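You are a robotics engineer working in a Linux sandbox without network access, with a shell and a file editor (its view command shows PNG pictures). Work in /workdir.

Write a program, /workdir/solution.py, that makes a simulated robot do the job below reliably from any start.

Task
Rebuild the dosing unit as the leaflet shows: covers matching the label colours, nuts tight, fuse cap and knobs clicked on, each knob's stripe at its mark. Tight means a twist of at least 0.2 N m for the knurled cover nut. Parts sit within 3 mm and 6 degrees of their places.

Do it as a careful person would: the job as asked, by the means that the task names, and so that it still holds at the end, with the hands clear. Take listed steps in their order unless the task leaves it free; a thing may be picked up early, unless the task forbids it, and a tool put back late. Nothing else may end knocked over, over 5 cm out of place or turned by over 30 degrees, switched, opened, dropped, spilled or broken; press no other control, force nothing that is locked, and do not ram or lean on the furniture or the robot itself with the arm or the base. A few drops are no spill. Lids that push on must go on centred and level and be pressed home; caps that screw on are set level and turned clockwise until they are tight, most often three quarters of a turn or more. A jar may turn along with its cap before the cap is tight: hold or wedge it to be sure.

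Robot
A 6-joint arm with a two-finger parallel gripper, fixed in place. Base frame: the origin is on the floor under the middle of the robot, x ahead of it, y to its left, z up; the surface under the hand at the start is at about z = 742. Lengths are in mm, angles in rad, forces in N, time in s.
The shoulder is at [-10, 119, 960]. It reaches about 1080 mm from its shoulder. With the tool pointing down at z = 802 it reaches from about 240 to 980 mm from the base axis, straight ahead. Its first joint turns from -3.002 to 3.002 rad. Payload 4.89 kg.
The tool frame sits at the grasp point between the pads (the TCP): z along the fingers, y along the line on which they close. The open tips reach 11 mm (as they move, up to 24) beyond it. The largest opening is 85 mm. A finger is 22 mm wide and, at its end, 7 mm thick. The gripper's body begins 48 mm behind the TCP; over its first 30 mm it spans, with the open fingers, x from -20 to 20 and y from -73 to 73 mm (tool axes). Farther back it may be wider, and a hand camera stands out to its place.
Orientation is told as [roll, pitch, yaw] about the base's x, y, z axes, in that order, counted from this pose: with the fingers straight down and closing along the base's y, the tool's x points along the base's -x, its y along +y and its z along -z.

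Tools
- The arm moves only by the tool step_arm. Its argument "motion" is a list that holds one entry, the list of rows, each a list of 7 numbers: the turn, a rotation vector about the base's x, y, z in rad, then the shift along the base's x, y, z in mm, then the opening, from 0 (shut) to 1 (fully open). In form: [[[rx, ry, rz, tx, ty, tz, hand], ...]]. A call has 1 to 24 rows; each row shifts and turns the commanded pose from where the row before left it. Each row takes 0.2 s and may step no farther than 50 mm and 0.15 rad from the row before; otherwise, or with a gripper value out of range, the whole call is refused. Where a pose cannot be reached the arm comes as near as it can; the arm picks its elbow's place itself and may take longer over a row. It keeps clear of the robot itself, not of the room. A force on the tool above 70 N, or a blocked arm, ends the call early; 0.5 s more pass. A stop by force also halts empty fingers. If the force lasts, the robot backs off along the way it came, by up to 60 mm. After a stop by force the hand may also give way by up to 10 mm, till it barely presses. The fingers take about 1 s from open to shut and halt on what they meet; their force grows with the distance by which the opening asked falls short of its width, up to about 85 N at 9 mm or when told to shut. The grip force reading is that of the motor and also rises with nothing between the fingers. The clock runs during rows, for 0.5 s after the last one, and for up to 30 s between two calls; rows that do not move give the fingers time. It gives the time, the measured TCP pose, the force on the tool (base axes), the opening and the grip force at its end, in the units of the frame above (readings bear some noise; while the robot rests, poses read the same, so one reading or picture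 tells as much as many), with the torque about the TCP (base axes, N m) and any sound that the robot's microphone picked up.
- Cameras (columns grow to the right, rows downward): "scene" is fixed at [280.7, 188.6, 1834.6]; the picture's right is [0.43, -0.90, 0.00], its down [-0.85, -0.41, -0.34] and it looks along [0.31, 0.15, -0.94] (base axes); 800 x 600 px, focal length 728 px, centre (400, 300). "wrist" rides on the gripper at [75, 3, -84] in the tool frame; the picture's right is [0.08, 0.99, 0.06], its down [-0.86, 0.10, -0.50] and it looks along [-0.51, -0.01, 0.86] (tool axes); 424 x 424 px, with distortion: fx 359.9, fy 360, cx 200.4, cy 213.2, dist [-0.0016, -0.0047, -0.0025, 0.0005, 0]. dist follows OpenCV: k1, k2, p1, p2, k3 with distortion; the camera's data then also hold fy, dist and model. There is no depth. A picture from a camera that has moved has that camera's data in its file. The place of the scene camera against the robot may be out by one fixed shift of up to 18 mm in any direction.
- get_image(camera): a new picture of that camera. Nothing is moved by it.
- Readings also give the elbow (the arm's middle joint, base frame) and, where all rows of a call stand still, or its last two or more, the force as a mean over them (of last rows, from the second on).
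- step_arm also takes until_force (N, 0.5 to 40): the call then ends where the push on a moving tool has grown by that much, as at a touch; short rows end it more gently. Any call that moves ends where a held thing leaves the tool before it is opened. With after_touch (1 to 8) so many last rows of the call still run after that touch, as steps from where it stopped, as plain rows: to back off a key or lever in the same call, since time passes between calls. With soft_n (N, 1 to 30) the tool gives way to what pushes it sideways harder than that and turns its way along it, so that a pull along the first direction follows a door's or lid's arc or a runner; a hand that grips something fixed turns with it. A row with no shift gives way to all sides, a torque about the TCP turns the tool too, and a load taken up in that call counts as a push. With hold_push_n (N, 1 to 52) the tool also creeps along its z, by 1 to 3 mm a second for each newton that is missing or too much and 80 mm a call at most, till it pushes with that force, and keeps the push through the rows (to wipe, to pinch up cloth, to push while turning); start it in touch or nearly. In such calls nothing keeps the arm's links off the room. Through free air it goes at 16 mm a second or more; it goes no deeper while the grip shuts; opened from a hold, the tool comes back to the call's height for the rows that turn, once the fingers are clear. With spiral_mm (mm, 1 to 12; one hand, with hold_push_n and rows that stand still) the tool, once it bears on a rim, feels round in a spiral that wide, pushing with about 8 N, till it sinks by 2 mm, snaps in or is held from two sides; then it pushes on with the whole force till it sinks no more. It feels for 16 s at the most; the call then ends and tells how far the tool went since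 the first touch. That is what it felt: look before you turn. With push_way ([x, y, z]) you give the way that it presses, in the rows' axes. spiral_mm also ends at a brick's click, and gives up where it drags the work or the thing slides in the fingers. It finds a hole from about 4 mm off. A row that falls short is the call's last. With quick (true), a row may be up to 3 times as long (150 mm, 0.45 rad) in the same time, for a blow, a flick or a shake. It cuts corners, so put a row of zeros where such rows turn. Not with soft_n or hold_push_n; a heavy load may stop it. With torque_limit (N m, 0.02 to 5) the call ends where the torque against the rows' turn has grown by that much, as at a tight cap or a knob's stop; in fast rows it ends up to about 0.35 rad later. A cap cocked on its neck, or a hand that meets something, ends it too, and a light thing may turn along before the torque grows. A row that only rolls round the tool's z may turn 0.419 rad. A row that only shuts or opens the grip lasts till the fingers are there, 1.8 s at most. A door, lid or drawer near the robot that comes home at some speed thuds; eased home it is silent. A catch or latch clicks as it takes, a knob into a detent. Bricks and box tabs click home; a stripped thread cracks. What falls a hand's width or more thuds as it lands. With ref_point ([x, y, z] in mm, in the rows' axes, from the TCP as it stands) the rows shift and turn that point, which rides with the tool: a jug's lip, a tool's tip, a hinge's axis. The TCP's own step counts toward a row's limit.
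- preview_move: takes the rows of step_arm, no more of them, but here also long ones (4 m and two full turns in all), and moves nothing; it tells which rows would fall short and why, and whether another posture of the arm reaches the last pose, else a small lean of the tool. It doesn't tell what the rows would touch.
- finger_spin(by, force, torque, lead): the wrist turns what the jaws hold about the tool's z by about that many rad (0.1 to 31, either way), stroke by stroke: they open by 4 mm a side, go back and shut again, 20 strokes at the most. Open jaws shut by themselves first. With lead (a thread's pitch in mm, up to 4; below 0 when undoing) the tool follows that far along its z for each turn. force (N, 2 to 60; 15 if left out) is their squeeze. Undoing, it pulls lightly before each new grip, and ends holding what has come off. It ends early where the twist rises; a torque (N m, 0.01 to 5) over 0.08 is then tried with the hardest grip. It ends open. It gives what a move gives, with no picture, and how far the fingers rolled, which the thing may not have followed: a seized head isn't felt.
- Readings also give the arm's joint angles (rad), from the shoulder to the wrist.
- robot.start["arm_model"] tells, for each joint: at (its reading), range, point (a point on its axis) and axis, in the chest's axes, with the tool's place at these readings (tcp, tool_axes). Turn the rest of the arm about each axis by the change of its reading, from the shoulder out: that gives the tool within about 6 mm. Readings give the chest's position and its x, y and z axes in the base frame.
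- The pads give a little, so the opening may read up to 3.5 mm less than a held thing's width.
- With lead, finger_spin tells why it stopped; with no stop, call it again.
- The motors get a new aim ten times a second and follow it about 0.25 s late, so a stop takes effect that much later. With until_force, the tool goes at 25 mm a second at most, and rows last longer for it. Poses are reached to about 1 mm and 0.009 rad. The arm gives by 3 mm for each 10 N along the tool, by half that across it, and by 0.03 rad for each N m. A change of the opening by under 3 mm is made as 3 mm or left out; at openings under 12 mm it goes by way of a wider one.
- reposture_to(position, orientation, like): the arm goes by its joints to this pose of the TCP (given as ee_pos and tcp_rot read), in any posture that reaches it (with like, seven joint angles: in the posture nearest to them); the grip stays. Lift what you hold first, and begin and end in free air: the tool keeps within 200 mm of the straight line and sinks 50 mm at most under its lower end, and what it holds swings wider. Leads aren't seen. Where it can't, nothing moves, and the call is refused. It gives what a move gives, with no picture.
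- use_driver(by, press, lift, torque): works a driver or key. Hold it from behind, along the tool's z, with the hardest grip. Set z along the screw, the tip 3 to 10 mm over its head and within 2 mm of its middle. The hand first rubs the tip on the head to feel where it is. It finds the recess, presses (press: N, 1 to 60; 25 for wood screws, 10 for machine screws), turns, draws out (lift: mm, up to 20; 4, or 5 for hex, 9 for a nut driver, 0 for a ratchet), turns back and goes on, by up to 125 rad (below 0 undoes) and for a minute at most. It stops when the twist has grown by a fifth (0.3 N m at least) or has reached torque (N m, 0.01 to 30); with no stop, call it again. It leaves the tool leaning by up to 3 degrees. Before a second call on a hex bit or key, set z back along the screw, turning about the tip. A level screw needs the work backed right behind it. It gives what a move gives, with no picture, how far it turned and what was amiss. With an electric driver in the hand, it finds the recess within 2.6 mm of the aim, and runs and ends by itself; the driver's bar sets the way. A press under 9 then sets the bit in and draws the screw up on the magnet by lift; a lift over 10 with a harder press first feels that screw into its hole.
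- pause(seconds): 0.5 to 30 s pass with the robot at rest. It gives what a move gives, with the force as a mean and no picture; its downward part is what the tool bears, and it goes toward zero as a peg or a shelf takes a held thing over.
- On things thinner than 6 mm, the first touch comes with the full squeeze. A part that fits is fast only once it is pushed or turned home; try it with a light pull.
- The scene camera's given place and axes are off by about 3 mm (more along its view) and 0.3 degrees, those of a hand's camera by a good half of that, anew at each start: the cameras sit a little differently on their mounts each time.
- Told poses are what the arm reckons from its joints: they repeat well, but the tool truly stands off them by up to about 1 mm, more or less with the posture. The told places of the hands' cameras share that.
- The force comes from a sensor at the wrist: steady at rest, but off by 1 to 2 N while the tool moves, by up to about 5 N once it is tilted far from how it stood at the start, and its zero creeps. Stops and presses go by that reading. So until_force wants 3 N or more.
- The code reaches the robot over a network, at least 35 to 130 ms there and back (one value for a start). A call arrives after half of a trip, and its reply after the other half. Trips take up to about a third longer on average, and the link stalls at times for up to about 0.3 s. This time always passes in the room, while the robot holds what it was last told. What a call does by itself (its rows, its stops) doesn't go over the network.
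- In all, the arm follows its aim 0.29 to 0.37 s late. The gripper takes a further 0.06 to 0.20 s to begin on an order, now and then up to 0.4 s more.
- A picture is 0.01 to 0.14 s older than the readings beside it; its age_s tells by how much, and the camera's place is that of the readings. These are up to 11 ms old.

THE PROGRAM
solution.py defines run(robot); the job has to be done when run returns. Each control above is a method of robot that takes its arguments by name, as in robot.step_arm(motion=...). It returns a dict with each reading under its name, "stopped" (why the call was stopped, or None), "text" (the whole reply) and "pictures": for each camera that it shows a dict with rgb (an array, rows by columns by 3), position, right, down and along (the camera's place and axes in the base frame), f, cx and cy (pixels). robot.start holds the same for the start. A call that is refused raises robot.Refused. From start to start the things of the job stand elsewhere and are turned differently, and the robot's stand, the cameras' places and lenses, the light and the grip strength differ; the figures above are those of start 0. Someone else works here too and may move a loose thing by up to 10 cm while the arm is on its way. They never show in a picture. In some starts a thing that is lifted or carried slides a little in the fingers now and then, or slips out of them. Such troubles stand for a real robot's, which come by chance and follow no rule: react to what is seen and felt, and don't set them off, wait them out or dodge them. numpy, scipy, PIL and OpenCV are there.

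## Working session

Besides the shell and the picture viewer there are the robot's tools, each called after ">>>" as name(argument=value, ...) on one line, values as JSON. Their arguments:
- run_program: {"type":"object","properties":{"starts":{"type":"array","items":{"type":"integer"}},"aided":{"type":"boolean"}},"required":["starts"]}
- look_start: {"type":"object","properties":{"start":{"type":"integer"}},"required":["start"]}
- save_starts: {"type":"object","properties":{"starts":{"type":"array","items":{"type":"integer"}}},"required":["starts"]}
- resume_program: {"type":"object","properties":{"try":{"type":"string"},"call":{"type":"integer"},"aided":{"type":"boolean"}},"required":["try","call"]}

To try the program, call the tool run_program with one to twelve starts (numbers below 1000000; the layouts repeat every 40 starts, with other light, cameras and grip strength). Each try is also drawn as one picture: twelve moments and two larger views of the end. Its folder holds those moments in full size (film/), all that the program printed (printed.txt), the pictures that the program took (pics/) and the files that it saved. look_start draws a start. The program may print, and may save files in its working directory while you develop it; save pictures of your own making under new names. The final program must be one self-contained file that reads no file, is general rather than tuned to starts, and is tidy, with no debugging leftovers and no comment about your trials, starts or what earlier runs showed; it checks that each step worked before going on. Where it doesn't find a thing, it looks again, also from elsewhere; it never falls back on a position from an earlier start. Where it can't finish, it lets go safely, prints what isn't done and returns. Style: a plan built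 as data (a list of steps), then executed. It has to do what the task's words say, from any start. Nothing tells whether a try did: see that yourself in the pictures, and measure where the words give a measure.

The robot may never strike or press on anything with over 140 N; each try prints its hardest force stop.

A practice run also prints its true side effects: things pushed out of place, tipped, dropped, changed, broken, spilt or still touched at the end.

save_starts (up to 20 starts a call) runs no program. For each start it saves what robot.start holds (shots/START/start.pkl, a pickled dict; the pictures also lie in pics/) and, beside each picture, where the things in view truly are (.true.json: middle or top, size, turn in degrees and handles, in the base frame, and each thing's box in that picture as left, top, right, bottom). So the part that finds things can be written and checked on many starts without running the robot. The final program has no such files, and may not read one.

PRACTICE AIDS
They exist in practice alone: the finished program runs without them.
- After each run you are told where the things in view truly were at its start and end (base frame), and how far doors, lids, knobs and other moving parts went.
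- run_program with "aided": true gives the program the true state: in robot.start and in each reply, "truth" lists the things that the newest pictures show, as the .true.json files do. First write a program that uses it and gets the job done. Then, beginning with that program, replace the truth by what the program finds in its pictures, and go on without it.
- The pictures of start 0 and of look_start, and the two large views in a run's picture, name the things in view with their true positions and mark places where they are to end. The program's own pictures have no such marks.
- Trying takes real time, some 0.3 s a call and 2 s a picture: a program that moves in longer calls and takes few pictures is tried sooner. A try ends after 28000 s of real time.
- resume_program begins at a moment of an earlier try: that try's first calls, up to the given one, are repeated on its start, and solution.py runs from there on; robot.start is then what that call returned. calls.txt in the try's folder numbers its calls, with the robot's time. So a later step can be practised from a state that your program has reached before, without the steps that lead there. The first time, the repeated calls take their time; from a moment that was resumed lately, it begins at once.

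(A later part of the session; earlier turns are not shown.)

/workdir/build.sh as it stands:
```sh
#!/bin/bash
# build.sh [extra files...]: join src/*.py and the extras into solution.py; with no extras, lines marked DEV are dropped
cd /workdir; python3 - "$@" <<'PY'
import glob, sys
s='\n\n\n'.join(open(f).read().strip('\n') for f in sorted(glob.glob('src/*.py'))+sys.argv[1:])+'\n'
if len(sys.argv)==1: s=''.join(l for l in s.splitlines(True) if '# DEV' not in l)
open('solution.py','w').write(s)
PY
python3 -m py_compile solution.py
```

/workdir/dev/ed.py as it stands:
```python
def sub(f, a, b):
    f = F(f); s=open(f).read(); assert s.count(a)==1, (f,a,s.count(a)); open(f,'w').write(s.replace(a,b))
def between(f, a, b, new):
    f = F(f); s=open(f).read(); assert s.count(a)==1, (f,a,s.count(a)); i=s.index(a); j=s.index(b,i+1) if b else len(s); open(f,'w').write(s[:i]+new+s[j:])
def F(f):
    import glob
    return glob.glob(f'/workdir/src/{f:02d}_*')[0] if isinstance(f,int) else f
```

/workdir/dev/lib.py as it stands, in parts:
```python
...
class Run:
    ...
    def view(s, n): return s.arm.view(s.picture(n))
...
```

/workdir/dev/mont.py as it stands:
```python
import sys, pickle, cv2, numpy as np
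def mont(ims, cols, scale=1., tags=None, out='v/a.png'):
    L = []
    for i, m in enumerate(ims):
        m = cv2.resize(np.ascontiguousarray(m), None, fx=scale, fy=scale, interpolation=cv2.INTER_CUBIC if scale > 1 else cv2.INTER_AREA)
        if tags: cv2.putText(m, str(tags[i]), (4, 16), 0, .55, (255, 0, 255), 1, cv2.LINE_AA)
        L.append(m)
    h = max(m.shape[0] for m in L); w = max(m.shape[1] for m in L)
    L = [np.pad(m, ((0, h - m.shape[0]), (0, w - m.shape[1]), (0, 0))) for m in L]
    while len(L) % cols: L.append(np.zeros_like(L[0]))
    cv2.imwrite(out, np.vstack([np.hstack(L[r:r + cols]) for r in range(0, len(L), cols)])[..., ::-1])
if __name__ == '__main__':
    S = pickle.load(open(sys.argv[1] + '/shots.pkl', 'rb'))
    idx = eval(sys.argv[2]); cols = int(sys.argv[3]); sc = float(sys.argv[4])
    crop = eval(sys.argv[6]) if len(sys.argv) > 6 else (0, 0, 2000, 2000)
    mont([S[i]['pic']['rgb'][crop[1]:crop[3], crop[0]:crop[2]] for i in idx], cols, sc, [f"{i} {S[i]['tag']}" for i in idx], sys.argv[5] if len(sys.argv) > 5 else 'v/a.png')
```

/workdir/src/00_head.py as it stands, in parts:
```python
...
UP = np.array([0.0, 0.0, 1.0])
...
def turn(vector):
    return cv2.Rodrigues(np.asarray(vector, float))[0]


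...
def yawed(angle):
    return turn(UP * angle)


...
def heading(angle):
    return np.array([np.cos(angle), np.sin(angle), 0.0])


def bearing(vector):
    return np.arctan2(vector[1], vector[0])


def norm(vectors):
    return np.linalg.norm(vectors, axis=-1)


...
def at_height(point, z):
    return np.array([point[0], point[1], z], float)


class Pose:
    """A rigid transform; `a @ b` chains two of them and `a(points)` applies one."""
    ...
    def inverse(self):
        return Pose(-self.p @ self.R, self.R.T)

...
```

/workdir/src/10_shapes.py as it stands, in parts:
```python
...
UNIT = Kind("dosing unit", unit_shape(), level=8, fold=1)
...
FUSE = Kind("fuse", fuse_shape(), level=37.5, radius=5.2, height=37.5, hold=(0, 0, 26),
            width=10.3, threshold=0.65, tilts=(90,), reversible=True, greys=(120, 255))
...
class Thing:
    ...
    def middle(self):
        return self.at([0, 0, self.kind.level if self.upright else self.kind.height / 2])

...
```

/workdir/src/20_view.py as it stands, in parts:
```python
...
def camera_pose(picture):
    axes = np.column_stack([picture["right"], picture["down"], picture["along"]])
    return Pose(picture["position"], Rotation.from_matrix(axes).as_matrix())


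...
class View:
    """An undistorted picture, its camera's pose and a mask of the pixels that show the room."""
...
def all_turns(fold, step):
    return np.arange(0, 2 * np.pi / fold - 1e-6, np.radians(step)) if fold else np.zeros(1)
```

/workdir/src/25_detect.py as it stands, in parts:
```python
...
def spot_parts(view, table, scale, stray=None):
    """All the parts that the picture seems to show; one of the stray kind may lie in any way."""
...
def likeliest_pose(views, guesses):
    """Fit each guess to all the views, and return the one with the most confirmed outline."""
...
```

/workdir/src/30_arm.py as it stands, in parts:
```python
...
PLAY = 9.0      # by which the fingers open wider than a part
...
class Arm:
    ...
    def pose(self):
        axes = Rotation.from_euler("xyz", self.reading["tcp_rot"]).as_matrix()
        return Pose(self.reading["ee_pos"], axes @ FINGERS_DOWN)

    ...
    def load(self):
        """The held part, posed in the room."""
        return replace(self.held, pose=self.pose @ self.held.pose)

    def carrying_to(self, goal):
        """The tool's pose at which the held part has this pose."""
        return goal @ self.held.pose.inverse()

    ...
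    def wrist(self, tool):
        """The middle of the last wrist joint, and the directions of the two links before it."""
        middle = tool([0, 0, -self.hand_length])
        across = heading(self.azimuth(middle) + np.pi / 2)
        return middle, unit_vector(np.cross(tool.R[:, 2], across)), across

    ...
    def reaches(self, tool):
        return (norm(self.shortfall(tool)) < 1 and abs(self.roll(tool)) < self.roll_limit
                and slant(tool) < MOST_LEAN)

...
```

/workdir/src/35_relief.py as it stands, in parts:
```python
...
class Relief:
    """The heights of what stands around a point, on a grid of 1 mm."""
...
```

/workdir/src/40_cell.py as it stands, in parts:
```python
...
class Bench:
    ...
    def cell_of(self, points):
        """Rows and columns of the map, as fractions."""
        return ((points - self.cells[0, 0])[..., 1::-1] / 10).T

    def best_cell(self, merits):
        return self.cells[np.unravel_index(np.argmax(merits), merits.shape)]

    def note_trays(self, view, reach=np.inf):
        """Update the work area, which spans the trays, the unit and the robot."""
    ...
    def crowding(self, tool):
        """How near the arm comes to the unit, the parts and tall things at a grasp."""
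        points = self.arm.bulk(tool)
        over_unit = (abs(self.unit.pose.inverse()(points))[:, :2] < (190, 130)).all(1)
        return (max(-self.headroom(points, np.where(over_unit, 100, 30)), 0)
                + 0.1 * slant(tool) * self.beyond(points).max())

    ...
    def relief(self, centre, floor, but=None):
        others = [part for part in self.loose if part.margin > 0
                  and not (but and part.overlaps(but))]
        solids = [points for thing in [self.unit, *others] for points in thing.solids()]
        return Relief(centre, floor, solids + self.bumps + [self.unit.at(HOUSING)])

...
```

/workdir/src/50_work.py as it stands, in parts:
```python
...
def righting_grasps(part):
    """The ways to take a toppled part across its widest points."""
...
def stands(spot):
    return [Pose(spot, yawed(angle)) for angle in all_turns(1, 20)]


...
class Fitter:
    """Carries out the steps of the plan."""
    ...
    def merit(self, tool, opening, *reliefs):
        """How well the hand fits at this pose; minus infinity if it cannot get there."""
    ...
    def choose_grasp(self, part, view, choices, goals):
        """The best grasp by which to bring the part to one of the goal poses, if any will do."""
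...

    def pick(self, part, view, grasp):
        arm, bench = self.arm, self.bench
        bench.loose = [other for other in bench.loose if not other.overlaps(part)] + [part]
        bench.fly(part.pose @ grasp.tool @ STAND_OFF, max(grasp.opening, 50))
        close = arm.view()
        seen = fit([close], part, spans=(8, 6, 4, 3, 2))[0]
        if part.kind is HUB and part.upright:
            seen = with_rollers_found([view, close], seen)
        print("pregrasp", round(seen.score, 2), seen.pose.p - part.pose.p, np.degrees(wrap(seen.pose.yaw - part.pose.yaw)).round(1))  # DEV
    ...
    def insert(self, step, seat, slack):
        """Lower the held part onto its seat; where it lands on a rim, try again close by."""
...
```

```bash
cd /workdir && cat src/40_cell.py
```

```text
# ----------------------------------------------------------------------- what stands where

TABLE_GUESS = 742.0
CRUISING_HEIGHT = 118.0     # above the table; nothing that belongs to the job stands higher
PLAUSIBLE, CONVINCING = 0.45, 0.6
# Rounds of looks (distance, roll, pitch) at the unit, each with the spans of its fit.
CALIBRATION = (
    (((380, 1.0, 0.0), (260, 2.15, 0.0), (300, -0.2, 0.45), (260, -2.6, 0.0)),
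     (16, 14, 12, 10, 8, 6, 4, 3, 2)),
    (((180, -1.7, 0.0), (200, -0.2, -0.25), (180, 1.3, 0.0)), (6, 4, 3, 2, 2, 1.5, 1.5)),
)


class Bench:
    """What is known about the table, the unit and the loose parts, and the looks that tell it."""

    def __init__(self, robot, arm):
        self.arm, self.home = arm, arm.pose
        self.table = TABLE_GUESS
        self.unit = None
        self.loose = []
        self.lost = set()       # the kinds of which a part has fallen or is missing
        self.stray = None       # such a kind, while it is being looked for
        x, y = np.meshgrid(np.arange(-100, 1250, 10.0), np.arange(-1100, 1200, 10.0))
        self.cells = np.dstack([x, y, np.full(x.shape, self.table)])
        self.radius = norm((self.cells - arm.origin)[..., :2])
        self.green, self.plain, self.seen = np.zeros((3, *x.shape), bool)
        self.bumps = []         # solids where the fingers have met something unseen
        picture = robot.start["pictures"]["scene"]
        self.note_trays(View(picture, camera_pose(picture)))

    def cell_of(self, points):
        """Rows and columns of the map, as fractions."""
        return ((points - self.cells[0, 0])[..., 1::-1] / 10).T

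    def best_cell(self, merits):
        return self.cells[np.unravel_index(np.argmax(merits), merits.shape)]

    def note_trays(self, view, reach=np.inf):
        """Update the work area, which spans the trays, the unit and the robot."""
        green = greenness(sample(view.rgb, view.project(self.cells))) > 0.25
        green &= norm(self.cells - view.camera.p) < reach
        self.green = ndimage.binary_closing(
            self.green | ndimage.binary_opening(green, np.ones((3, 3))), np.ones((13, 13)))
        area = np.zeros(self.green.shape, np.uint8)
        fixed = np.vstack([self.arm.origin, *(self.unit.at(HOUSING) if self.unit else ())])
        fill_hull(area, np.vstack([*large_patches(self.green), self.cell_of(fixed)[::-1].T]), 1)
        self.outside = 10 * ndimage.distance_transform_edt(area == 0)

    def beyond(self, points):
        """How far outside the work area the points lie."""
        places = self.cell_of(np.atleast_2d(points))
        return ndimage.map_coordinates(self.outside, places, order=1, mode="nearest")

    def headroom(self, points, least=CRUISING_HEIGHT):
        """How far the points could sink. Outside the work area, tall things may stand."""
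        return (points[:, 2] - self.table - np.clip(1.6 * self.beyond(points), least, 250)).min()

    def crowding(self, tool):
        """How near the arm comes to the unit, the parts and tall things at a grasp."""
        points = self.arm.bulk(tool)
        over_unit = (abs(self.unit.pose.inverse()(points))[:, :2] < (190, 130)).all(1)
        return (max(-self.headroom(points, np.where(over_unit, 100, 30)), 0)
                + 0.1 * slant(tool) * self.beyond(points).max())

    def cruising(self, tool):
        """The nearest pose within reach at which the hand and its load clear everything."""
        arm = self.arm
        carried = np.vstack(hand_boxes(20) + ([arm.held.corners] if arm.held else []))
        for _ in range(2):
            lift = -self.headroom(np.vstack([tool(carried), arm.bulk(tool)]))
            tool = arm.within_reach(tool.shifted(UP * max(lift, 0)))
        return tool

    def fly(self, goal, opening=None):
        """Travel at a safe height, and go down from there to the goal with care."""
        arm = self.arm
        first, last = self.cruising(arm.pose), self.cruising(goal)
        if opening is not None and first.p[2] > arm.pose.p[2] + 30:
            arm.travel(first)
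        arm.travel(first, *map(self.cruising, arm.between(first, last, 44)), opening=opening)
        if norm(goal.p - last.p) > 2:
            arm.travel(goal, until_force=15)

    def look(self, target, distance, roll=0.0, pitch=0.0):
        """Take a picture with the target a little above its middle, leaning if need be."""
        arm, outward = self.arm, bearing(target - self.arm.origin)
        choices = []
        for extra in np.arange(-10, 11, 2) * 0.05:
            lean = (pitch + extra) * heading(outward + np.pi / 2)
            tool = tool_pose((0, 0, 0), outward + roll, lean)
            tool = tool.shifted(target - (tool @ arm.mount)([0, -0.08 * distance, distance]))
            safe = self.cruising(tool)
            choices.append((norm(safe.p - tool.p) + 120 * abs(extra), safe))
        self.fly(min(choices, key=lambda choice: choice[0])[1], None if arm.held else FULLY_OPEN)
        picture = arm.picture()
        self.note_trays(arm.view(picture), 1.5 * distance)
        return picture

    def spot_unit(self, target):
        """Look at the target from afar and return the best match for the unit."""
        view = self.arm.past_load(self.arm.view(self.look(target, 400)))
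        place = Pose(view.cast(view.centre - [0, 30], target[2]))
        if self.unit:
            patterns, axes = [replace(self.unit, pose=place)], ON_FLOOR
        else:
            patterns = [Thing(UNIT, place, scale, "deck") for scale in np.linspace(0.88, 1.12, 6)]
            axes = freedom((8, 8, 6), (0, 0, 0.1), 0.04)
        best = best_of(fit([view], match, axes, WIDE)[0] for pattern in patterns
                       for match in search(view, pattern, 200, 3.5, all_turns(1, 5), 3))
        # The bays look alike, so a match may be off by one of them.
        return best and best_of(
            fit([view], best.moved(best.at([bay, 0, 0]) - best.pose.p), axes, WIDE)[0]
            for bay in BAYS)

    def find_unit(self):
        """Look where the unit was or between the trays, then all along the table."""
        deck = self.unit.pose.p[2] if self.unit else self.table + DECK_HEIGHT
        targets = [self.arm.origin + 620 * heading(0.35 * k) for k in (0, 1, -1, 2, -2, 3, -3)]
        if self.green.any():
            targets.insert(0, (self.cells[self.green].min(0) + self.cells[self.green].max(0)) / 2)
        if self.unit:
            targets.insert(0, self.unit.pose.p)
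        for target in targets:
            target = at_height(target, deck)
            for _ in range(3):
                match = self.spot_unit(target)
                print("unit", match and (match.score, match.pose.p, match.scale))  # DEV
                if not match or match.score < PLAUSIBLE:
                    break
                centred = norm(match.pose.p - target) < 40
                if centred and match.score > CONVINCING + 0.08 * (not self.unit):
                    self.unit = match
                    return
                target = at_height(match.pose.p, deck)
        raise Setback("the dosing unit was not found")

    def calibrate(self):
        """Fit the unit and the hand camera's mount together, from far and near around the unit."""
        arm, unit, pictures = self.arm, self.unit, []
        axes = freedom((8, 8, 8), (0, 0, 0.1), 0.04, 2.0)
        # The one picture so far does not tell a large unit from a near one.
        sight = unit.pose.p - arm.pose(arm.mount.p)
        guesses = [replace(unit.moved(k * sight), scale=(1 + k) * unit.scale)
                   for k in np.linspace(-0.07, 0.07, 5)]
        for looks, spans in CALIBRATION:
            pictures += [self.look(self.unit.pose.p, *look) for look in looks]
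            views = [arm.view(picture) for picture in pictures]
            self.unit, correction = max((fit(views, guess, axes, spans) for guess in guesses),
                                        key=lambda result: result[0].score)
            arm.mount, guesses = arm.mount @ correction, [self.unit]
            print("calib", self.unit.score, self.unit.pose.p, self.unit.scale, correction.p, turn_vector(correction.R) * 1e3)  # DEV
        NOTES.append(("calib", arm.mount.p, arm.mount.R, self.unit.pose.p, self.unit.pose.R, self.unit.scale))  # DEV
        return [arm.view(picture) for picture in pictures]

    def survey(self):
        """Measure the unit and with it the table's height; return the views of the unit."""
        for _ in range(3):
            self.find_unit()
            views = self.calibrate()
            if self.unit.score > CONVINCING:
                self.table = self.cells[..., 2] = self.unit.at([0, 0, -DECK_HEIGHT])[2]
                return views
            self.unit, self.arm.mount = None, self.arm.told_mount
        raise Setback("the pictures of the dosing unit disagree")

    def add_to_unit(self, kind, seat):
        solids = [(seat(points), paint) for points, paint in kind.shape.solids]
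        self.unit = replace(self.unit, shape=Shape(self.unit.shape.solids + solids))

    def note(self, view):
        """Bring the list of loose parts and the map of the table up to date with a picture."""
        view = view.without(self.unit.at(UNIT_BULK))
        pixels, middle = view.project(self.cells), view.cast(view.centre, self.table)
        inner = cv2.erode(view.free, np.ones((25, 25), np.uint8))
        shown = (sample(inner, pixels, cv2.INTER_NEAREST) > 0) & (norm(self.cells - middle) < 200)
        self.seen |= shown
        self.plain[shown] = (sample(cv2.dilate(view.slope, np.ones((15, 15))), pixels) < 9)[shown]
        found = [part for part in spot_parts(view, self.table, self.unit.scale, self.stray)
                 if part.score > PLAUSIBLE - 0.05 * (not part.upright) and self.may_lie_at(part)]
        unseen = [part for part in self.loose if in_view(view, part) < 0.98
                  or norm(part.middle - middle) > 0.55 * norm(view.camera.p - middle)]
        self.loose = []
        for part in sorted(found + unseen, key=lambda part: -part.score * part.kind.radius ** 0.5):
            if not any(part.overlaps(other) for other in self.loose):
                self.loose.append(part)
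        return [part for part in found if not any(
            part.overlaps(other) and other.kind is not part.kind for other in self.loose)]

    def expect(self, part, pose):
        """Have the next search for such a part begin at this pose."""
        self.loose.append(replace(part, pose=pose, score=1.0))

    def forget(self, point, radius):
        """Have the table around this point looked at again."""
        self.seen &= norm((self.cells - point)[..., :2]) > radius

    def may_lie_at(self, part):
        """Outside the work area, only a match with bare table around it counts."""
        ring = abs(norm((self.cells - part.middle)[..., :2]) - part.kind.radius - 50) < 12
        return self.beyond(part.middle)[0] < 25 or self.plain[ring].sum() > 0.55 * ring.sum()

    def sweep(self, kind, near):
        """Look over the trays, the work area and then beyond it, yielding after each picture."""
        unit = (abs(self.unit.pose.inverse()(self.cells))[..., :2] < (150, 90)).all(-1)
        ahead = (self.cells - self.arm.origin) @ unit_vector(at_height(self.unit.pose.p, 0)) > 0
        table = ahead & ~unit & (self.radius > 190) & (self.radius < 1150)
        beside, afar = self.outside < 110, self.outside < 300
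        for area, roll, afresh in ((self.green, 0.0, False), (self.outside < 40, 0.0, False),
                                   (beside, 1.0, True), (afar, 0.0, False), (beside, -1.3, True)):
            if afresh:
                self.seen[:], self.stray = False, kind
                self.lost.add(kind)
            while True:
                wanted = area & table & ~self.seen
                gain = ndimage.gaussian_filter(wanted.astype(float), 9) * wanted
                yield roll, gain.max() < 0.04
                if gain.max() < 0.04:
                    break
                target = self.best_cell(gain / (300 + norm(self.cells - near)))
                self.seen |= norm(self.cells - target) < 60
                self.note(self.arm.view(self.look(target, 330, roll)))

    def locate(self, kind):
        """Return a part of this kind and the close view that has just confirmed it.

        Clear matches are looked into at once, doubtful ones at the end of a sweep.
        """
        self.stray, tried = kind if kind in self.lost else None, []
        for roll, swept in self.sweep(kind, self.arm.pose.p):
            for _ in range(5):
                guess = max((part for part in self.loose if part.kind is kind
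                             and (swept or part.margin > 0)
                             and sum(part.overlaps(other) for other in tried) < 2),
                            key=self.promise, default=None)
                if not guess:
                    break
                side = 2.2 if any(map(guess.overlaps, tried)) else roll
                tried.append(guess)
                self.loose.remove(guess)
                view = self.arm.view(self.look(guess.middle, 235, side))
                match = best_of(part for part in self.note(view)
                                if part.kind is kind and part.overlaps(guess))
                print("locate", kind.name, round(guess.score, 2), guess.pose.p, match and (round(match.score, 2), match.pose.p, round(np.degrees(match.pose.tilt))))  # DEV
                if match and (self.stray or not match.upright or match.margin < 0.2):
                    match = self.examine(match, view)
                if match and match.margin > 0:
                    return match, view
                if guess.margin > 0:
                    self.note(self.arm.view(self.look(guess.middle, 350, roll + 0.6)))
            if swept:
                tried.clear()
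        raise Impasse(f"no {kind.name} was found")

    def examine(self, part, view):
        """Tell how a doubtful part lies, from this view and two from other sides."""
        views = [view] + [self.arm.view(self.look(part.middle, 235, roll)) for roll in (2.2, -2.2)]
        views = [view.without(self.unit.at(UNIT_BULK)) for view in views]
        guesses = [guess for view in views
                   for guess in spot_parts(view, self.table, part.scale, part.kind)
                   if guess.kind is part.kind and guess.overlaps(part)]
        part = likeliest_pose(views, [part, *guesses])
        print("examined", len(guesses), round(part.score, 2), part.pose.p, round(np.degrees(part.pose.tilt)))  # DEV
        note("examined", part)  # DEV
        self.loose = [other for other in self.loose if not other.overlaps(part)] + [part]
        return part

    def promise(self, part):
        """Of the clearly seen parts in the work area, the nearest comes first."""
        return (min(part.margin, 0.2) + 0.3 * part.upright - self.beyond(part.middle)[0] / 500
                - norm(part.pose.p - self.arm.origin) / 3000)

    def relief(self, centre, floor, but=None):
        others = [part for part in self.loose if part.margin > 0
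                  and not (but and part.overlaps(but))]
        solids = [points for thing in [self.unit, *others] for points in thing.solids()]
        return Relief(centre, floor, solids + self.bumps + [self.unit.at(HOUSING)])

    def free_spot(self, part):
        """An empty place for the part within easy reach, in a tray or on the table."""
        need = part.kind.radius * part.scale / 2 + 38
        beside_unit = abs(self.unit.pose.inverse()(self.cells))[..., :2] - (190, 130)
        allowed = (self.outside == 0) & (self.radius > 400) & (self.radius < 800)
        for _ in range(10):
            empty = (self.plain | ~self.seen) & (self.outside < 60)
            room = np.minimum(10 * ndimage.distance_transform_edt(empty), beside_unit.max(-1))
            effort = 0.03 * norm(self.cells - part.middle) + 0.1 * abs(self.radius - 560)
            spot = self.best_cell(np.where(allowed, np.minimum(room, need + 40) - effort, -np.inf))
            view = self.arm.past_load(self.arm.view(self.look(spot, 330)))
            self.note(view)
            if self.plain[norm(self.cells - spot) < need].all():
                return spot + UP * TRAY_FLOOR * (greenness(view.colours(spot)) > 0.2)
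            allowed &= norm(self.cells - spot) > 25
        raise Setback("there is no free place to set a part down")
```

```bash
cd /workdir && python3 - <<'E'
import sys,glob,cv2
sys.path.insert(0,'dev'); from mont import mont
F=sorted(glob.glob('runs/034_start2037/pics/*wrist.png'),key=lambda f:int(f.split('/')[-1].split('_')[0]))
I=[126,127,134,135,142,143,150,151,158,159,166,167,238,239,246,247,255,256,263,264,265,266,267,268]
mont([cv2.imread(F[i])[...,::-1] for i in I],6,.5,I)
E
```

```text
(no output)
```

View /workdir/v/a.png

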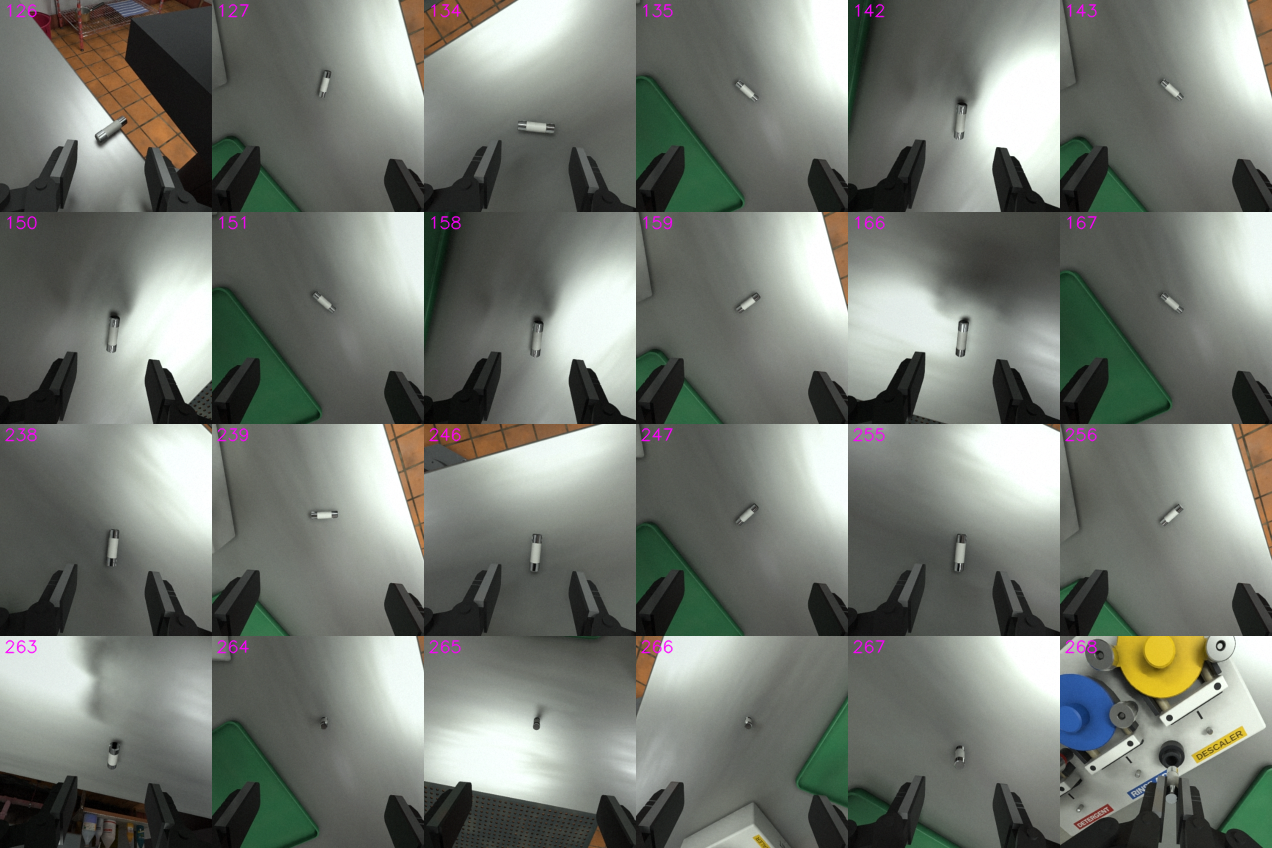

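```bash
cd /workdir && cat dev/lib.py | head -60; cat dev/t_right.py; cat src/35_relief.py
```

```text
import glob, pickle, sys, json
for f in sorted(glob.glob('/workdir/src/*.py')): exec(compile(open(f).read(), f, 'exec'))
sys.path.insert(0, '/workdir/dev')
from mont import mont
np.set_printoptions(precision=2, suppress=True, linewidth=170, legacy='1.25')
def shot_view(s, fix=Pose()):
    if 'dist' not in s['pic']: return View(s['pic'], camera_pose(s['pic']))
    tool = Pose(s['ee'], Rotation.from_euler('xyz', s['rot']).as_matrix() @ FINGERS_DOWN)
    return View(s['pic'], camera_pose(s['pic']) @ fix, tool, s['width'])
def overlay(view, items, z=2, crop=None):
    im = cv2.resize(np.clip(view.rgb, 0, 255).astype(np.uint8), None, fx=z, fy=z, interpolation=cv2.INTER_CUBIC)
    fr = cv2.resize(view.free, None, fx=z, fy=z, interpolation=cv2.INTER_NEAREST)
    im[cv2.morphologyEx(fr, cv2.MORPH_GRADIENT, np.ones((2, 2), np.uint8)) > 0] = (0, 255, 255)
    for t in items:
        o = trace(view, t)
        for p in (view.project(t.at(o.points(t.shape))) + .5) * z - .5:
            cv2.circle(im, tuple(np.round(p * 16).astype(int)), 12, (255, 0, 255), -1, cv2.LINE_AA, 4)
    if crop:
        c = (view.project(items[0].at(items[0].shape.points.mean(0))) * z).astype(int); r = int(crop * z)
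        im = np.pad(im, ((r, r), (r, r), (0, 0))); c = np.clip(c, 0, view.free.shape[0] * z)
        im = im[int(c[1]):int(c[1]) + 2 * r, int(c[0]):int(c[0]) + 2 * r]
    return im
def fit_dims(views, make, dims, poses, scale, free_pose, cam=False, ground='unknown', spans=(6, 4, 3, 2, 2, 1.5, 1.5), fixed=()):
    """poses: list of (pose, [view idx])"""
    from scipy.optimize import least_squares
    keys = [k for k in dims if k not in fixed]; x = np.r_[[dims[k] for k in keys], np.zeros(6 + 6 * len(poses))]; x0 = x.copy(); n = len(keys)
    sig = np.r_[np.full(n, 3.), np.array([3, 3, 3, .005, .005, .005]) * (1 if cam else 1e-4), np.concatenate([np.maximum(f, 1e-6) for f in free_pose])]
    def unpack(x): return make(**{**dims, **dict(zip(keys, x[:n]))}), Pose().nudged(x[n:n + 6]), [p.nudged(x[n + 6 + 6 * i:n + 12 + 6 * i]) for i, (p, _) in enumerate(poses)]
    base = [v.camera for v in views]
    for span in spans:
        sh, fix, ps = unpack(x); D = []
        for i, (_, idx) in enumerate(poses):
            for j in idx:
                v = views[j]; v.camera = base[j] @ fix
                o = trace(v, Thing(UNIT, ps[i], scale, ground, shape=sh)); pl = v.project(ps[i](o.points(sh) * scale))
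                off, st = find_edges(v, o, pl, span)
                D.append((i, j, o, pl + o.normals * off[:, None], np.sqrt(np.clip(st / 15, 0, 1) * o.lengths / 4)))
        def res(y):
            x = x0 + y * sig; sh, fix, ps = unpack(x)
            return np.concatenate([w * ((views[j].project(ps[i](o.points(sh) * scale), base[j] @ fix) - t) * o.normals).sum(1) for i, j, o, t, w in D] + [y * .5])
        r = least_squares(res, (x - x0) / sig, loss='cauchy', f_scale=span / 4, diff_step=None, max_nfev=8); x = x0 + r.x * sig
    sh, fix, ps = unpack(x)
    for v, b in zip(views, base): v.camera = b @ fix
    print('rms', np.sqrt(np.mean(r.fun ** 2)), {k: round(float(v), 2) for k, v in zip(keys, x)}, 'fix', x[n:n + 6] * [1, 1, 1, 1e3, 1e3, 1e3], [(p.p, np.degrees(p.yaw).round(2)) for p in ps])
    return sh, fix, ps
class Run:
    """A recorded try."""
    def __init__(s, d):
        s.dir = d; D = pickle.load(open(d + '/log.pkl', 'rb')); s.log, s.notes = D['log'], D['notes']
        s.start = s.reply(0); s.arm = Arm(s); s.pics = []; w = 85
        for e in s.log:
            w = e['reply'].get('width', w)
            if e['n'] and 'wrist' in e['reply']['pictures']: s.pics.append(e['n']); e['width'] = w
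        for n in s.notes:
            if n[0] == 'calib':
                s.arm.mount = Pose(n[1], n[2]); s.unit = Thing(UNIT, Pose(n[3], n[4]), n[5], 'deck'); s.scale = n[5]; s.table = n[3][2] - 60 * n[5]
        s.truth = s.start.get('truth')
    def reply(s, n):
        r = dict(s.log[n]['reply']); out = {}
        for c, p in r['pictures'].items():
from lib import *
import io, contextlib
for d,ns in (('020_start1019',[342,1155,2312,2463,2648,2727]),('020_start1021',[1056]),('020_start1018',[1030,1200,1340]),('018_start1037',[10**5])):
    r=Run('runs/'+d); N=noted(r,'examined')
    for n0 in ns:
        c=[x for x in N if x[0]<=n0]
        if not c: continue
        n,(p,)=c[-1]
        f=fitter_of(r); b=f.bench; b.stray=None
        vs=[r.view(k) for k in r.pics if k<=n][-3:]
        for v in vs[::-1]: b.note(v)
        b.loose=[o for o in b.loose if not o.overlaps(p)]+[p]
        spot=at_height(f.arm.origin+560*heading(bearing(p.middle-f.arm.origin)*0-0.6),r.table)
        print(d[-4:],n,p.kind.name,p.middle.round(),round(np.degrees(p.pose.tilt)),end=' ')
        g=f.choose_grasp(p,vs[0],righting_grasps(p),stands(spot))
        if not g: print('none')
# ------------------------------------------------------------------------ room for the hand

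@lru_cache(maxsize=None)
def hand_points(width):
    """Points that fill the hand and the room that its fingers sweep as they close."""
    lattice = np.stack(np.meshgrid(*[np.linspace(0, 1, 6)] * 3), -1).reshape(-1, 3)
    closed_pads = hand_boxes(width - PLAY)[:6:5]
    return np.vstack([part.min(0) + lattice * np.ptp(part, axis=0)
                      for part in [*hand_boxes(width), *closed_pads, CAMERA_BOX]])


class Relief:
    """The heights of what stands around a point, on a grid of 1 mm."""

    REACH = 170

    def __init__(self, centre, floor, solids):
        self.corner = at_height(centre - self.REACH, floor)
        self.heights = np.zeros((2 * self.REACH + 1,) * 2, np.float32)
        for points in sorted(solids, key=lambda points: points[:, 2].max()):
            fill_hull(self.heights, (points - self.corner)[:, :2], points[:, 2].max() - floor)

    def with_clutter(self, view, table, known):
        """Add the trays' rims, and every edge in the view that no known solid accounts for.

        All that lies beyond a rim counts as rim, so that none ever comes between the fingers.
        """
        ticks = np.arange(len(self.heights))
        grid = at_height(self.corner, table) + np.dstack([*np.meshgrid(ticks, ticks, 0)])
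        low, high = view.project(grid), view.project(grid + TRAY_RIM * UP)
        shown, green = True, True
        for pixels in (low, high):
            shown &= sample(view.free, pixels, cv2.INTER_NEAREST) > 0
            green &= greenness(sample(view.rgb, pixels)) > 0.2
        trays = np.zeros(shown.shape, np.uint8)
        for patch in large_patches(green & shown):
            fill_hull(trays, patch, 1)
        inset = ndimage.distance_transform_edt(trays | ~shown)
        rims = shown & (inset < 5) if trays[self.REACH, self.REACH] else trays > 0
        for points in known:
            view = view.without(points)
        edges = sample(view.slope * cv2.erode(view.free, np.ones((13, 13), np.uint8)), high) > 9
        by_tray = ndimage.maximum_filter(trays, 15) > 0
        tops = np.select([edges & ~by_tray, rims | edges & (inset > 12)], [60, TRAY_RIM])
        relief = Relief(self.corner + self.REACH, self.corner[2], [])
        relief.heights = np.maximum(self.heights, (tops > 0) * (table + tops - self.corner[2]))
        return relief

    @cached_property
    def gaps(self):
        """For each height, the level distance to what reaches up to it; below zero within."""
        levels = (np.uint8(self.heights <= z) for z in range(int(self.heights.max()) + 2))
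        return np.array([np.minimum(cv2.distanceTransform(free, cv2.DIST_L2, 3), 50)
                         - np.minimum(cv2.distanceTransform(1 - free, cv2.DIST_L2, 3), 50)
                         for free in levels])

    def clearance(self, tool, width):
        """The least level gap between the hand and anything else."""
        points = tool(hand_points(round(width))) - self.corner
        x, y, z = np.clip(np.round(points).astype(int), 0, np.array(self.gaps.shape[::-1]) - 1).T
        return self.gaps[z, y, x].min() if points[:, 2].min() > 0.5 else -np.inf
```

```bash
cd /workdir && sed -n 60,100p dev/lib.py; cat > dev/t_stand.py <<'E'
from lib import *
d='runs/034_start2037'
F=sorted(glob.glob(d+'/pics/*wrist.png'),key=lambda f:int(f.split('/')[-1].split('_')[0]))
def pic(f,w=85):
    p=json.load(open(f[:-4]+'.json')); p['rgb']=cv2.imread(f)[...,::-1].copy(); p['width']=w; return p
st=pickle.load(open('shots/2037/start.pkl','rb'))
class R: start=st
f=Fitter(R); b=f.bench; arm=f.arm
b.table=b.cells[...,2]=746.5; s=0.91
b.unit=Thing(UNIT,Pose([484,348,746.5+60*s],yawed(np.radians(163.5))),s,'deck')
for k in range(1,130): b.note_trays(arm.view(pic(F[k])),450) if k<12 or k>92 else None
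for k0 in (130,138,146,154,234,259):
    vs=[arm.view(pic(F[k])) for k in range(k0,k0+4)]
    v=vs[0]; spot=at_height(v.camera([0,-.08*330,330]),b.table)
    b.stray=FUSE
    p=likeliest_pose(vs[1:],[g for v in vs[1:] for g in spot_parts(v,b.table,s,FUSE) if g.kind is FUSE])
    b.loose=[p]
    print(k0,'spot',spot.round(),'fuse',p.middle.round(),round(p.score,2),np.degrees(bearing(p.pose.R[:,2])).round(),'inside',10*ndimage.distance_transform_edt(b.outside==0)[tuple(b.cell_of(spot).round().astype(int))])
    G=list(righting_grasps(p))
    for tag,g in (('swing',[x for x in G if x.cost<-15]),('lying',[x for x in G if x.cost>=-15])):
        print('  ',tag,len(g),end=' '); c=f.choose_grasp(p,vs[1],g,stands(spot))
        if c: print('      crowding pick',round(b.crowding(p.pose@c.tool),1),'min set',round(min(b.crowding(q@c.landing@c.tool) for q in stands(spot) if arm.reaches(q@c.landing@c.tool)),1))
        else: print('none')
E
```

```text
        for c, p in r['pictures'].items():
            k = sum(c in e['reply']['pictures'] for e in s.log[:n]); f = sorted(glob.glob(f'{s.dir}/pics/*_{c}.png'), key=lambda f: int(f.split('/')[-1].split('_')[0]))[k]
            assert norm(np.array(json.load(open(f[:-3] + 'json'))['position']) - p['position']) < .2, (n, f)
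            out[c] = dict(p, rgb=cv2.imread(f)[..., ::-1])
        r['pictures'] = out
        return r
    def picture(s, n): return dict(s.reply(n)['pictures']['wrist'], width=s.log[n].get('width', 85))
    def view(s, n): return s.arm.view(s.picture(n))
    def by(s, who): return [n for n in s.pics if who in s.log[n]['who']]
NAMES = {'cream squeeze tube': TUBE, 'orange roller hub': HUB, 'red pump cover': COVERS['red'], 'blue pump cover': COVERS['blue'], 'yellow pump cover': COVERS['yellow'], 'ceramic fuse': FUSE, 'knurled cover nut': NUT, 'black speed knob': KNOB}
def kind_of(name): return NAMES.get(name) or (CAP if 'fuse cap' in name else None)
def all_truth(r, upto=10**9):
    T = []
    for e in r.log[:upto]:
        for t in e['reply'].get('truth') or []:
            if kind_of(t['name']) and not any(norm(np.subtract(t['centre'], u['centre'])) < 5 for u in T): T.append(t)
    return T
KINDS = {k.name: k for k in (UNIT, TUBE, HUB, *COVERS.values(), NUT, FUSE, CAP, KNOB)}
def noted(r, tag): return [(n[1], [Thing(KINDS[k], Pose(p, R), s, g, sc, Shape(so) if so else None) for k, p, R, s, g, sc, so in n[2]]) for n in r.notes if n[0] == tag]
NOTES = []
def note(*a): pass
def fitter_of(r):
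    f=Fitter(r); f.arm.mount=r.arm.mount; b=f.bench; b.unit=r.unit; b.table=b.cells[...,2]=r.table; return f
def saved_view(f, mount=None):
    """A view from a try's pics folder (no log needed); the hand is masked as if open."""
    p=dict(json.load(open(f[:-3]+'json')),rgb=cv2.imread(f)[...,::-1]); p.setdefault('f',p.get('fx')); cam=camera_pose(p)
    m=Pose([75,3,-84],Rotation.from_matrix(np.column_stack([[0,1,0],[-.86,0,-.51],[-.51,0,.86]])).as_matrix())
    return View(p,cam,cam@m.inverse(),85)
```

>>> save_starts(starts=[2037])

```text
shots/2037: start.pkl, pics/000_scene.true.json, pics/000_wrist.true.json
```

```bash
cd /workdir && python3 dev/t_stand.py
```

```text
130 spot [281. 601. 746.] fuse [246. 504. 751.] 0.73 62.0 inside 20.0
   swing 24 grasp 28.9 lean 1.04 cost -45.1 gaps [50.0, 7.5]
      crowding pick 46.4 min set 0.0
   lying 264 grasp 35.0 lean 0.35 cost -4.1 gaps [50.0, 50.0]
      crowding pick 1.8 min set 1.5
138 spot [251. 513. 746.] fuse [280. 600. 751.] 0.77 122.0 inside 22.360679774997898
   swing 24 grasp 18.6 lean 1.04 cost -42.6 gaps [40.1, 2.9]
      crowding pick 12.7 min set 34.9
   lying 264 grasp 37.9 lean 0.0 cost -5.9 gaps [50.0, 50.0]
      crowding pick 0.0 min set 0.8
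146 spot [280. 601. 746.] fuse [250. 511. 751.] 0.82 -57.0 inside 20.0
   swing 24 grasp 3.9 lean 0.54 cost -42.6 gaps [11.3, 1.4]
      crowding pick 63.5 min set 0.0
   lying 264 grasp 36.5 lean 0.0 cost -5.9 gaps [50.0, 50.0]
      crowding pick 4.3 min set 0.0
154 spot [249. 513. 746.] fuse [280. 600. 751.] 0.8 -56.0 inside 22.360679774997898
   swing 24 grasp 34.7 lean 1.04 cost -42.6 gaps [35.7, 35.7]
      crowding pick 6.5 min set 30.3
   lying 264 grasp 38.7 lean 0.0 cost -5.9 gaps [50.0, 50.0]
      crowding pick 0.0 min set 0.0
234 spot [240. 473. 746.] fuse [270. 571. 751.] 0.75 48.0 inside 28.284271247461902
   swing 24 grasp 37.2 lean 1.04 cost -42.6 gaps [50.0, -1.0]
      crowding pick 10.0 min set 9.0
   lying 264 grasp 37.1 lean 0.35 cost -5.9 gaps [50.0, 49.1]
      crowding pick 1.8 min set 1.6
259 spot [272. 583. 746.] fuse [240. 481. 751.] 0.83 28.0 inside 20.0
   swing 24 grasp 32.9 lean 0.54 cost -45.1 gaps [50.0, 29.1]
      crowding pick 40.5 min set 1.1
   lying 264 grasp 34.4 lean 0.35 cost -4.1 gaps [50.0, 41.1]
      crowding pick 1.6 min set 1.6
```

```bash
cd /workdir && nproc && cat > dev/t_spot.py <<'E'
from lib import *
import io, contextlib, multiprocessing as mp
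cv2.setNumThreads(1)
Relief.with_clutter=lambda s,*a: s
class V:
    def without(s,*a): return s
def job(n):
    st=pickle.load(open(f'shots/{n}/start.pkl','rb')); T=json.load(open(f'shots/{n}/pics/000_scene.true.json')); T=T if isinstance(T,list) else T['things']
    class R: start=st
    f=Fitter(R); b=f.bench
    u=[t for t in T if 'unit' in t['name']]
    if not u or not b.green.any(): return None
    u=u[0]; b.table=b.cells[...,2]=u['centre'][2]-45
    b.unit=Thing(UNIT,Pose([*u['centre'][:2],b.table+57],yawed(np.radians(u['yaw']))),.95,'deck')
    p=st['pictures']['scene']; b.note_trays(View(p,camera_pose(p)))
    rim=ndimage.binary_dilation(b.green,iterations=2)&~ndimage.binary_erosion(b.green,iterations=2)
    lab,k=ndimage.label(b.green); right=min(range(1,k+1),key=lambda i:b.cells[lab==i][:,1].mean())
    res={}
    for w in (0,.3,.6):
        out=[]
        for origin in (b.cells[lab==right].mean(0), at_height(f.arm.origin+330*heading(-.7),b.table)):
            plain=~rim&(lab!=right); here=origin; spots=[]
            for _ in range(2):
                need=2.5+38
                beside=abs(b.unit.pose.inverse()(b.cells))[...,:2]-(190,130)
                allowed=(b.outside==0)&(b.radius>400)&(b.radius<800)
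                empty=plain&(b.outside<60)&(norm(b.cells-here)>25)
                room=np.minimum(10*ndimage.distance_transform_edt(empty),beside.max(-1))
                inside=np.minimum(10*ndimage.distance_transform_edt(b.outside==0),130)
                effort=.03*norm(b.cells-here)+.1*abs(b.radius-560)-w*inside
                if w: allowed&=room>need
                here=b.best_cell(np.where(allowed,np.minimum(room,need+40)-effort,-np.inf)); spots.append(here)
            for yaw in all_turns(2,30):
                part=Thing(FUSE,Pose(spots[0]+5*UP-18*heading(yaw),turn(np.pi/2*heading(yaw+np.pi/2))),.95,'unknown',.8); b.loose=[part]
                buf=io.StringIO()
                with contextlib.redirect_stdout(buf): g=f.choose_grasp(part,V(),[x for x in righting_grasps(part) if x.cost<-15],stands(spots[1]))
                out.append(float(buf.getvalue().split()[1]) if g else -99)
        res[w]=out
    return res
with mp.Pool(4) as P: A=[r for r in P.map(job,range(40)) if r]
for w in A[0]:
    M=np.array([r[w] for r in A]); print(w,len(M),'share>38',(M>38).mean().round(2),'none',(M==-99).mean().round(2),np.percentile(M,[5,25,50]).round(),'worst layouts',np.sort((M>38).mean(1))[:6])
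E
OMP_NUM_THREADS=1 timeout 560 python3 dev/t_spot.py
```

```text
2
0 40 share>38 0.62 none 0.0 [-31.   7.  66.] worst layouts [0. 0. 0. 0. 0. 0.]
0.3 40 share>38 0.72 none 0.0 [-3. 34. 68.] worst layouts [0.   0.   0.17 0.25 0.33 0.33]
0.6 40 share>38 0.8 none 0.01 [ 4. 59. 70.] worst layouts [0.33 0.33 0.33 0.5  0.5  0.5 ]
```

```bash
cd /workdir && sed -i 's/for w in (0,.3,.6):/for w in (0,.6,.9):/; s/mp.Pool(4)/mp.Pool(2)/' dev/t_spot.py && cat >> dev/t_spot.py <<'E'
    print('   best yaw, worst cases',np.sort(M.reshape(-1,6).max(1))[:14].round())
E
OMP_NUM_THREADS=1 timeout 560 python3 dev/t_spot.py; grep -n "def upright" -B2 -A4 src/10_shapes.py; grep -n "choose_goal\|set_down\|free_spot" src/*.py
```

```text
0 40 share>38 0.62 none 0.0 [-31.   7.  66.] worst layouts [0. 0. 0. 0. 0. 0.]
   best yaw, worst cases [-29. -12.  -1.  -1.   3.   3.  17.  24.  24.  28.  29.  33.  33.  55.]
0.6 40 share>38 0.8 none 0.01 [ 4. 59. 70.] worst layouts [0.33 0.33 0.33 0.5  0.5  0.5 ]
   best yaw, worst cases [61. 61. 61. 61. 68. 68. 68. 69. 70. 70. 70. 70. 70. 70.]
0.9 40 share>38 0.81 none 0.01 [ 4. 62. 70.] worst layouts [0.33 0.33 0.42 0.5  0.5  0.5 ]
   best yaw, worst cases [44. 44. 61. 61. 66. 68. 68. 68. 69. 69. 69. 70. 70. 70.]
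182-
183-    @property
184:    def upright(self):
185-        return self.pose.tilt < 0.7
186-
187-    @property
188-    def margin(self):
src/40_cell.py:279:    def free_spot(self, part):
src/50_work.py:140:    def choose_goal(self, goals):
src/50_work.py:185:    def set_down(self, spot, landing=Pose()):
src/50_work.py:188:        goal = goals[self.choose_goal(goals)]
src/50_work.py:198:        spot = self.bench.free_spot(part)
src/50_work.py:205:        self.set_down(spot, grasp.landing)
src/50_work.py:244:            best = self.choose_goal(self.seats(step))
src/50_work.py:456:                    self.set_down(bench.free_spot(arm.load))
src/50_work.py:481:                self.set_down(bench.free_spot(arm.load))
```

```bash
cd /workdir && cp -r src old/src7 && cd dev && python3 - <<'E'
from ed import *
sub(40,'''        """An empty place for the part within easy reach, in a tray or on the table."""
''','''        """An empty place for the part within easy reach, in a tray or on the table.

        The deeper it lies in the work area, the more freely the hand can lean there.
        """
''')
sub(40,'''        for _ in range(10):
            empty =''','''        depth = np.minimum(10 * ndimage.distance_transform_edt(self.outside == 0), 130)
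        effort = 0.03 * norm(self.cells - part.middle) + 0.1 * abs(self.radius - 560) - 0.6 * depth
        for _ in range(10):
            empty =''')
sub(40,'''            effort = 0.03 * norm(self.cells - part.middle) + 0.1 * abs(self.radius - 560)
            spot = self.best_cell(np.where(allowed, np.minimum(room, need + 40) - effort, -np.inf))
''','''            spare = np.minimum(room - need, 40) + 5 * np.minimum(room - need, 0)
            spot = self.best_cell(np.where(allowed, spare - effort, -np.inf))
''')
between(50,'    def choose_goal(self, goals):','    def pick(self','''    def prospect(self, part, relief):
        """How well the hand could go on to right a part that is put down like this."""
        choices = () if part.upright else righting_grasps(part)
        return max([0.0, *(self.merit(part.pose @ grasp.tool, grasp.opening, relief) - grasp.cost
                           for grasp in choices)])

    def choose_goal(self, goals):
        """The index of that goal pose of the held part which suits the hand best."""
        arm, there = self.arm, self.bench.relief(goals[0].p, self.bench.table - 5)
        return np.argmax([self.merit(arm.carrying_to(goal), arm.width + PLAY, there)
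                          + self.prospect(replace(arm.held, pose=goal), there) for goal in goals])

''')
E
cd .. && cat dev/fuse.py dev/topple.py dev/drop.py | head -70; python3 - <<'E'
import json,glob
out=[]
for f in glob.glob('shots/*/pics/000_scene.true.json'):
    T=json.load(open(f)); T=T if isinstance(T,list) else T['things']
    fu=[t for t in T if 'ceramic' in t['name']]; tb=[t for t in T if 'tube' in t['name']]
    if fu and tb and fu[0]['centre'][2]<tb[0]['centre'][2]: out.append((int(f.split('/')[1]),fu[0]['centre']))
print(sorted(out))
E
```

```text
import glob,re,sys
for d in sorted(glob.glob('runs/*')):
    if not any(d[5:].startswith(p) for p in sys.argv[1:]): continue
    try: t=open(d+'/printed.txt').read()
    except Exception: continue
    if '===== fuse [' not in t: continue
    m=re.findall(r'calib \S+ \[[^]]*\] (\S+)',t); s=float(m[-1]) if m else 1
    t=t.split('===== fuse [')[1].split('=====')[0]
    T=[list(map(float,m.split())) for m in re.findall(r'touch at \[([^]]*)\]',t)]
    if not T: continue
    P=re.findall(r'pressed (\d+)',t)
    print(d[5:8],d[-4:],round(s,2),'n',len(T),[round(x[2]-23*s,1) for x in T[:3]],'last',T[-1][:2],round(T[-1][2]-23*s,1),'P',P[-1:] ,len(P),re.findall(r'top at (\S+)',t)[-1:])
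def run(robot):
    f = Fitter(robot); b = f.bench; arm = f.arm; b.survey()
    def flipped(p): return replace(p, pose=p.pose @ Pose(UP * p.kind.height * p.scale, turn([np.pi, 0, 0])))
    def shots(p, tag):
        for roll in (0, 2.2, -2.2):
            b.look(p.middle, 235, roll); note(tag, p)
    for kind in (KNOB, CAP, NUT):
        try:
            part, view = b.locate(kind); spot = b.free_spot(part); part, view = b.locate(kind)
            part = flipped(part)
            for stage in range(2):
                g = f.choose_grasp(part, view, righting_grasps(part), stands(spot))
                if kind is NUT and stage: g = f.choose_grasp(part, view, [g for g in righting_grasps(part) if g.landing.tilt < 1], stands(spot))
                f.pick(part, view, g); f.set_down(spot, g.landing)
                part = b.loose[-1]; shots(flipped(part), 'shot')
                view = arm.view(b.look(part.middle, 235)); part = fit([view], part, spans=WIDE)[0]
        except Setback as s:
            print('SETBACK', s); f.recover()
import traceback as _tb2
_D = dict(step=None, done=True, rng=None, lost=False)
_perform = Fitter.perform
def _perform2(self, step):
    if _D['rng'] is None: _D['rng'] = np.random.default_rng(int(self.bench.table * 1000))
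    _D.update(step=step, done=_D['rng'].random() > 0.75, lost=False)
    try: _perform(self, step)
    except Setback as s:
        print('FAILED', s); self.placed = None
        if self.arm.held: self.withdraw()
Fitter.perform = _perform2
_locate = Bench.locate
def _locate2(self, kind):
    if _D['lost']: raise Setback('given up')
    try: return _locate(self, kind)
    except Setback as s:
        _D['lost'] = 'was found' in str(s); raise
Bench.locate = _locate2
_call = Arm.call
def call(self, control, **kw):
    who = [f.name for f in _tb2.extract_stack()]
    if not _D['done'] and self.held and 'line_up' in who and 'fly' in who and len(kw['motion'][0]) > 5:
        rows = kw['motion'][0]; k = int(_D['rng'].integers(1, min(len(rows) - 3, 6))); _D['done'] = True
        _call(self, control, motion=[rows[:k] + [r[:6] + [(self.width + 10) / 85] for r in rows[k:k + 3]]])
        self.reading = dict(self.reading, stopped=f'DROP {k}/{len(rows)}')
    else: _call(self, control, **kw)
Arm.call = call
_restand = Fitter.restand
def restand(self, part): _D['restood'] = _D['step']; _restand(self, part)
Fitter.restand = restand
def DEV_SKIP_SPIN(step): return _D.get('restood') is not step
[(37, [457.0, -80.0, 751.0]), (77, [383.0, -87.0, 751.0]), (117, [382.0, -119.0, 751.0]), (157, [386.0, -96.0, 751.0]), (197, [451.0, -82.0, 751.0]), (237, [451.0, -68.0, 751.0]), (277, [238.0, -113.0, 751.0]), (2037, [239.0, -103.0, 751.0])]
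```

```bash
cd /workdir && cat > dev/only_fuse.py <<'E'
_make_plan = make_plan
def make_plan(c): return [s for s in _make_plan(c) if s.kind is FUSE]
E
./build.sh dev/wrap.py dev/only_fuse.py
```

```text
(no output)
```

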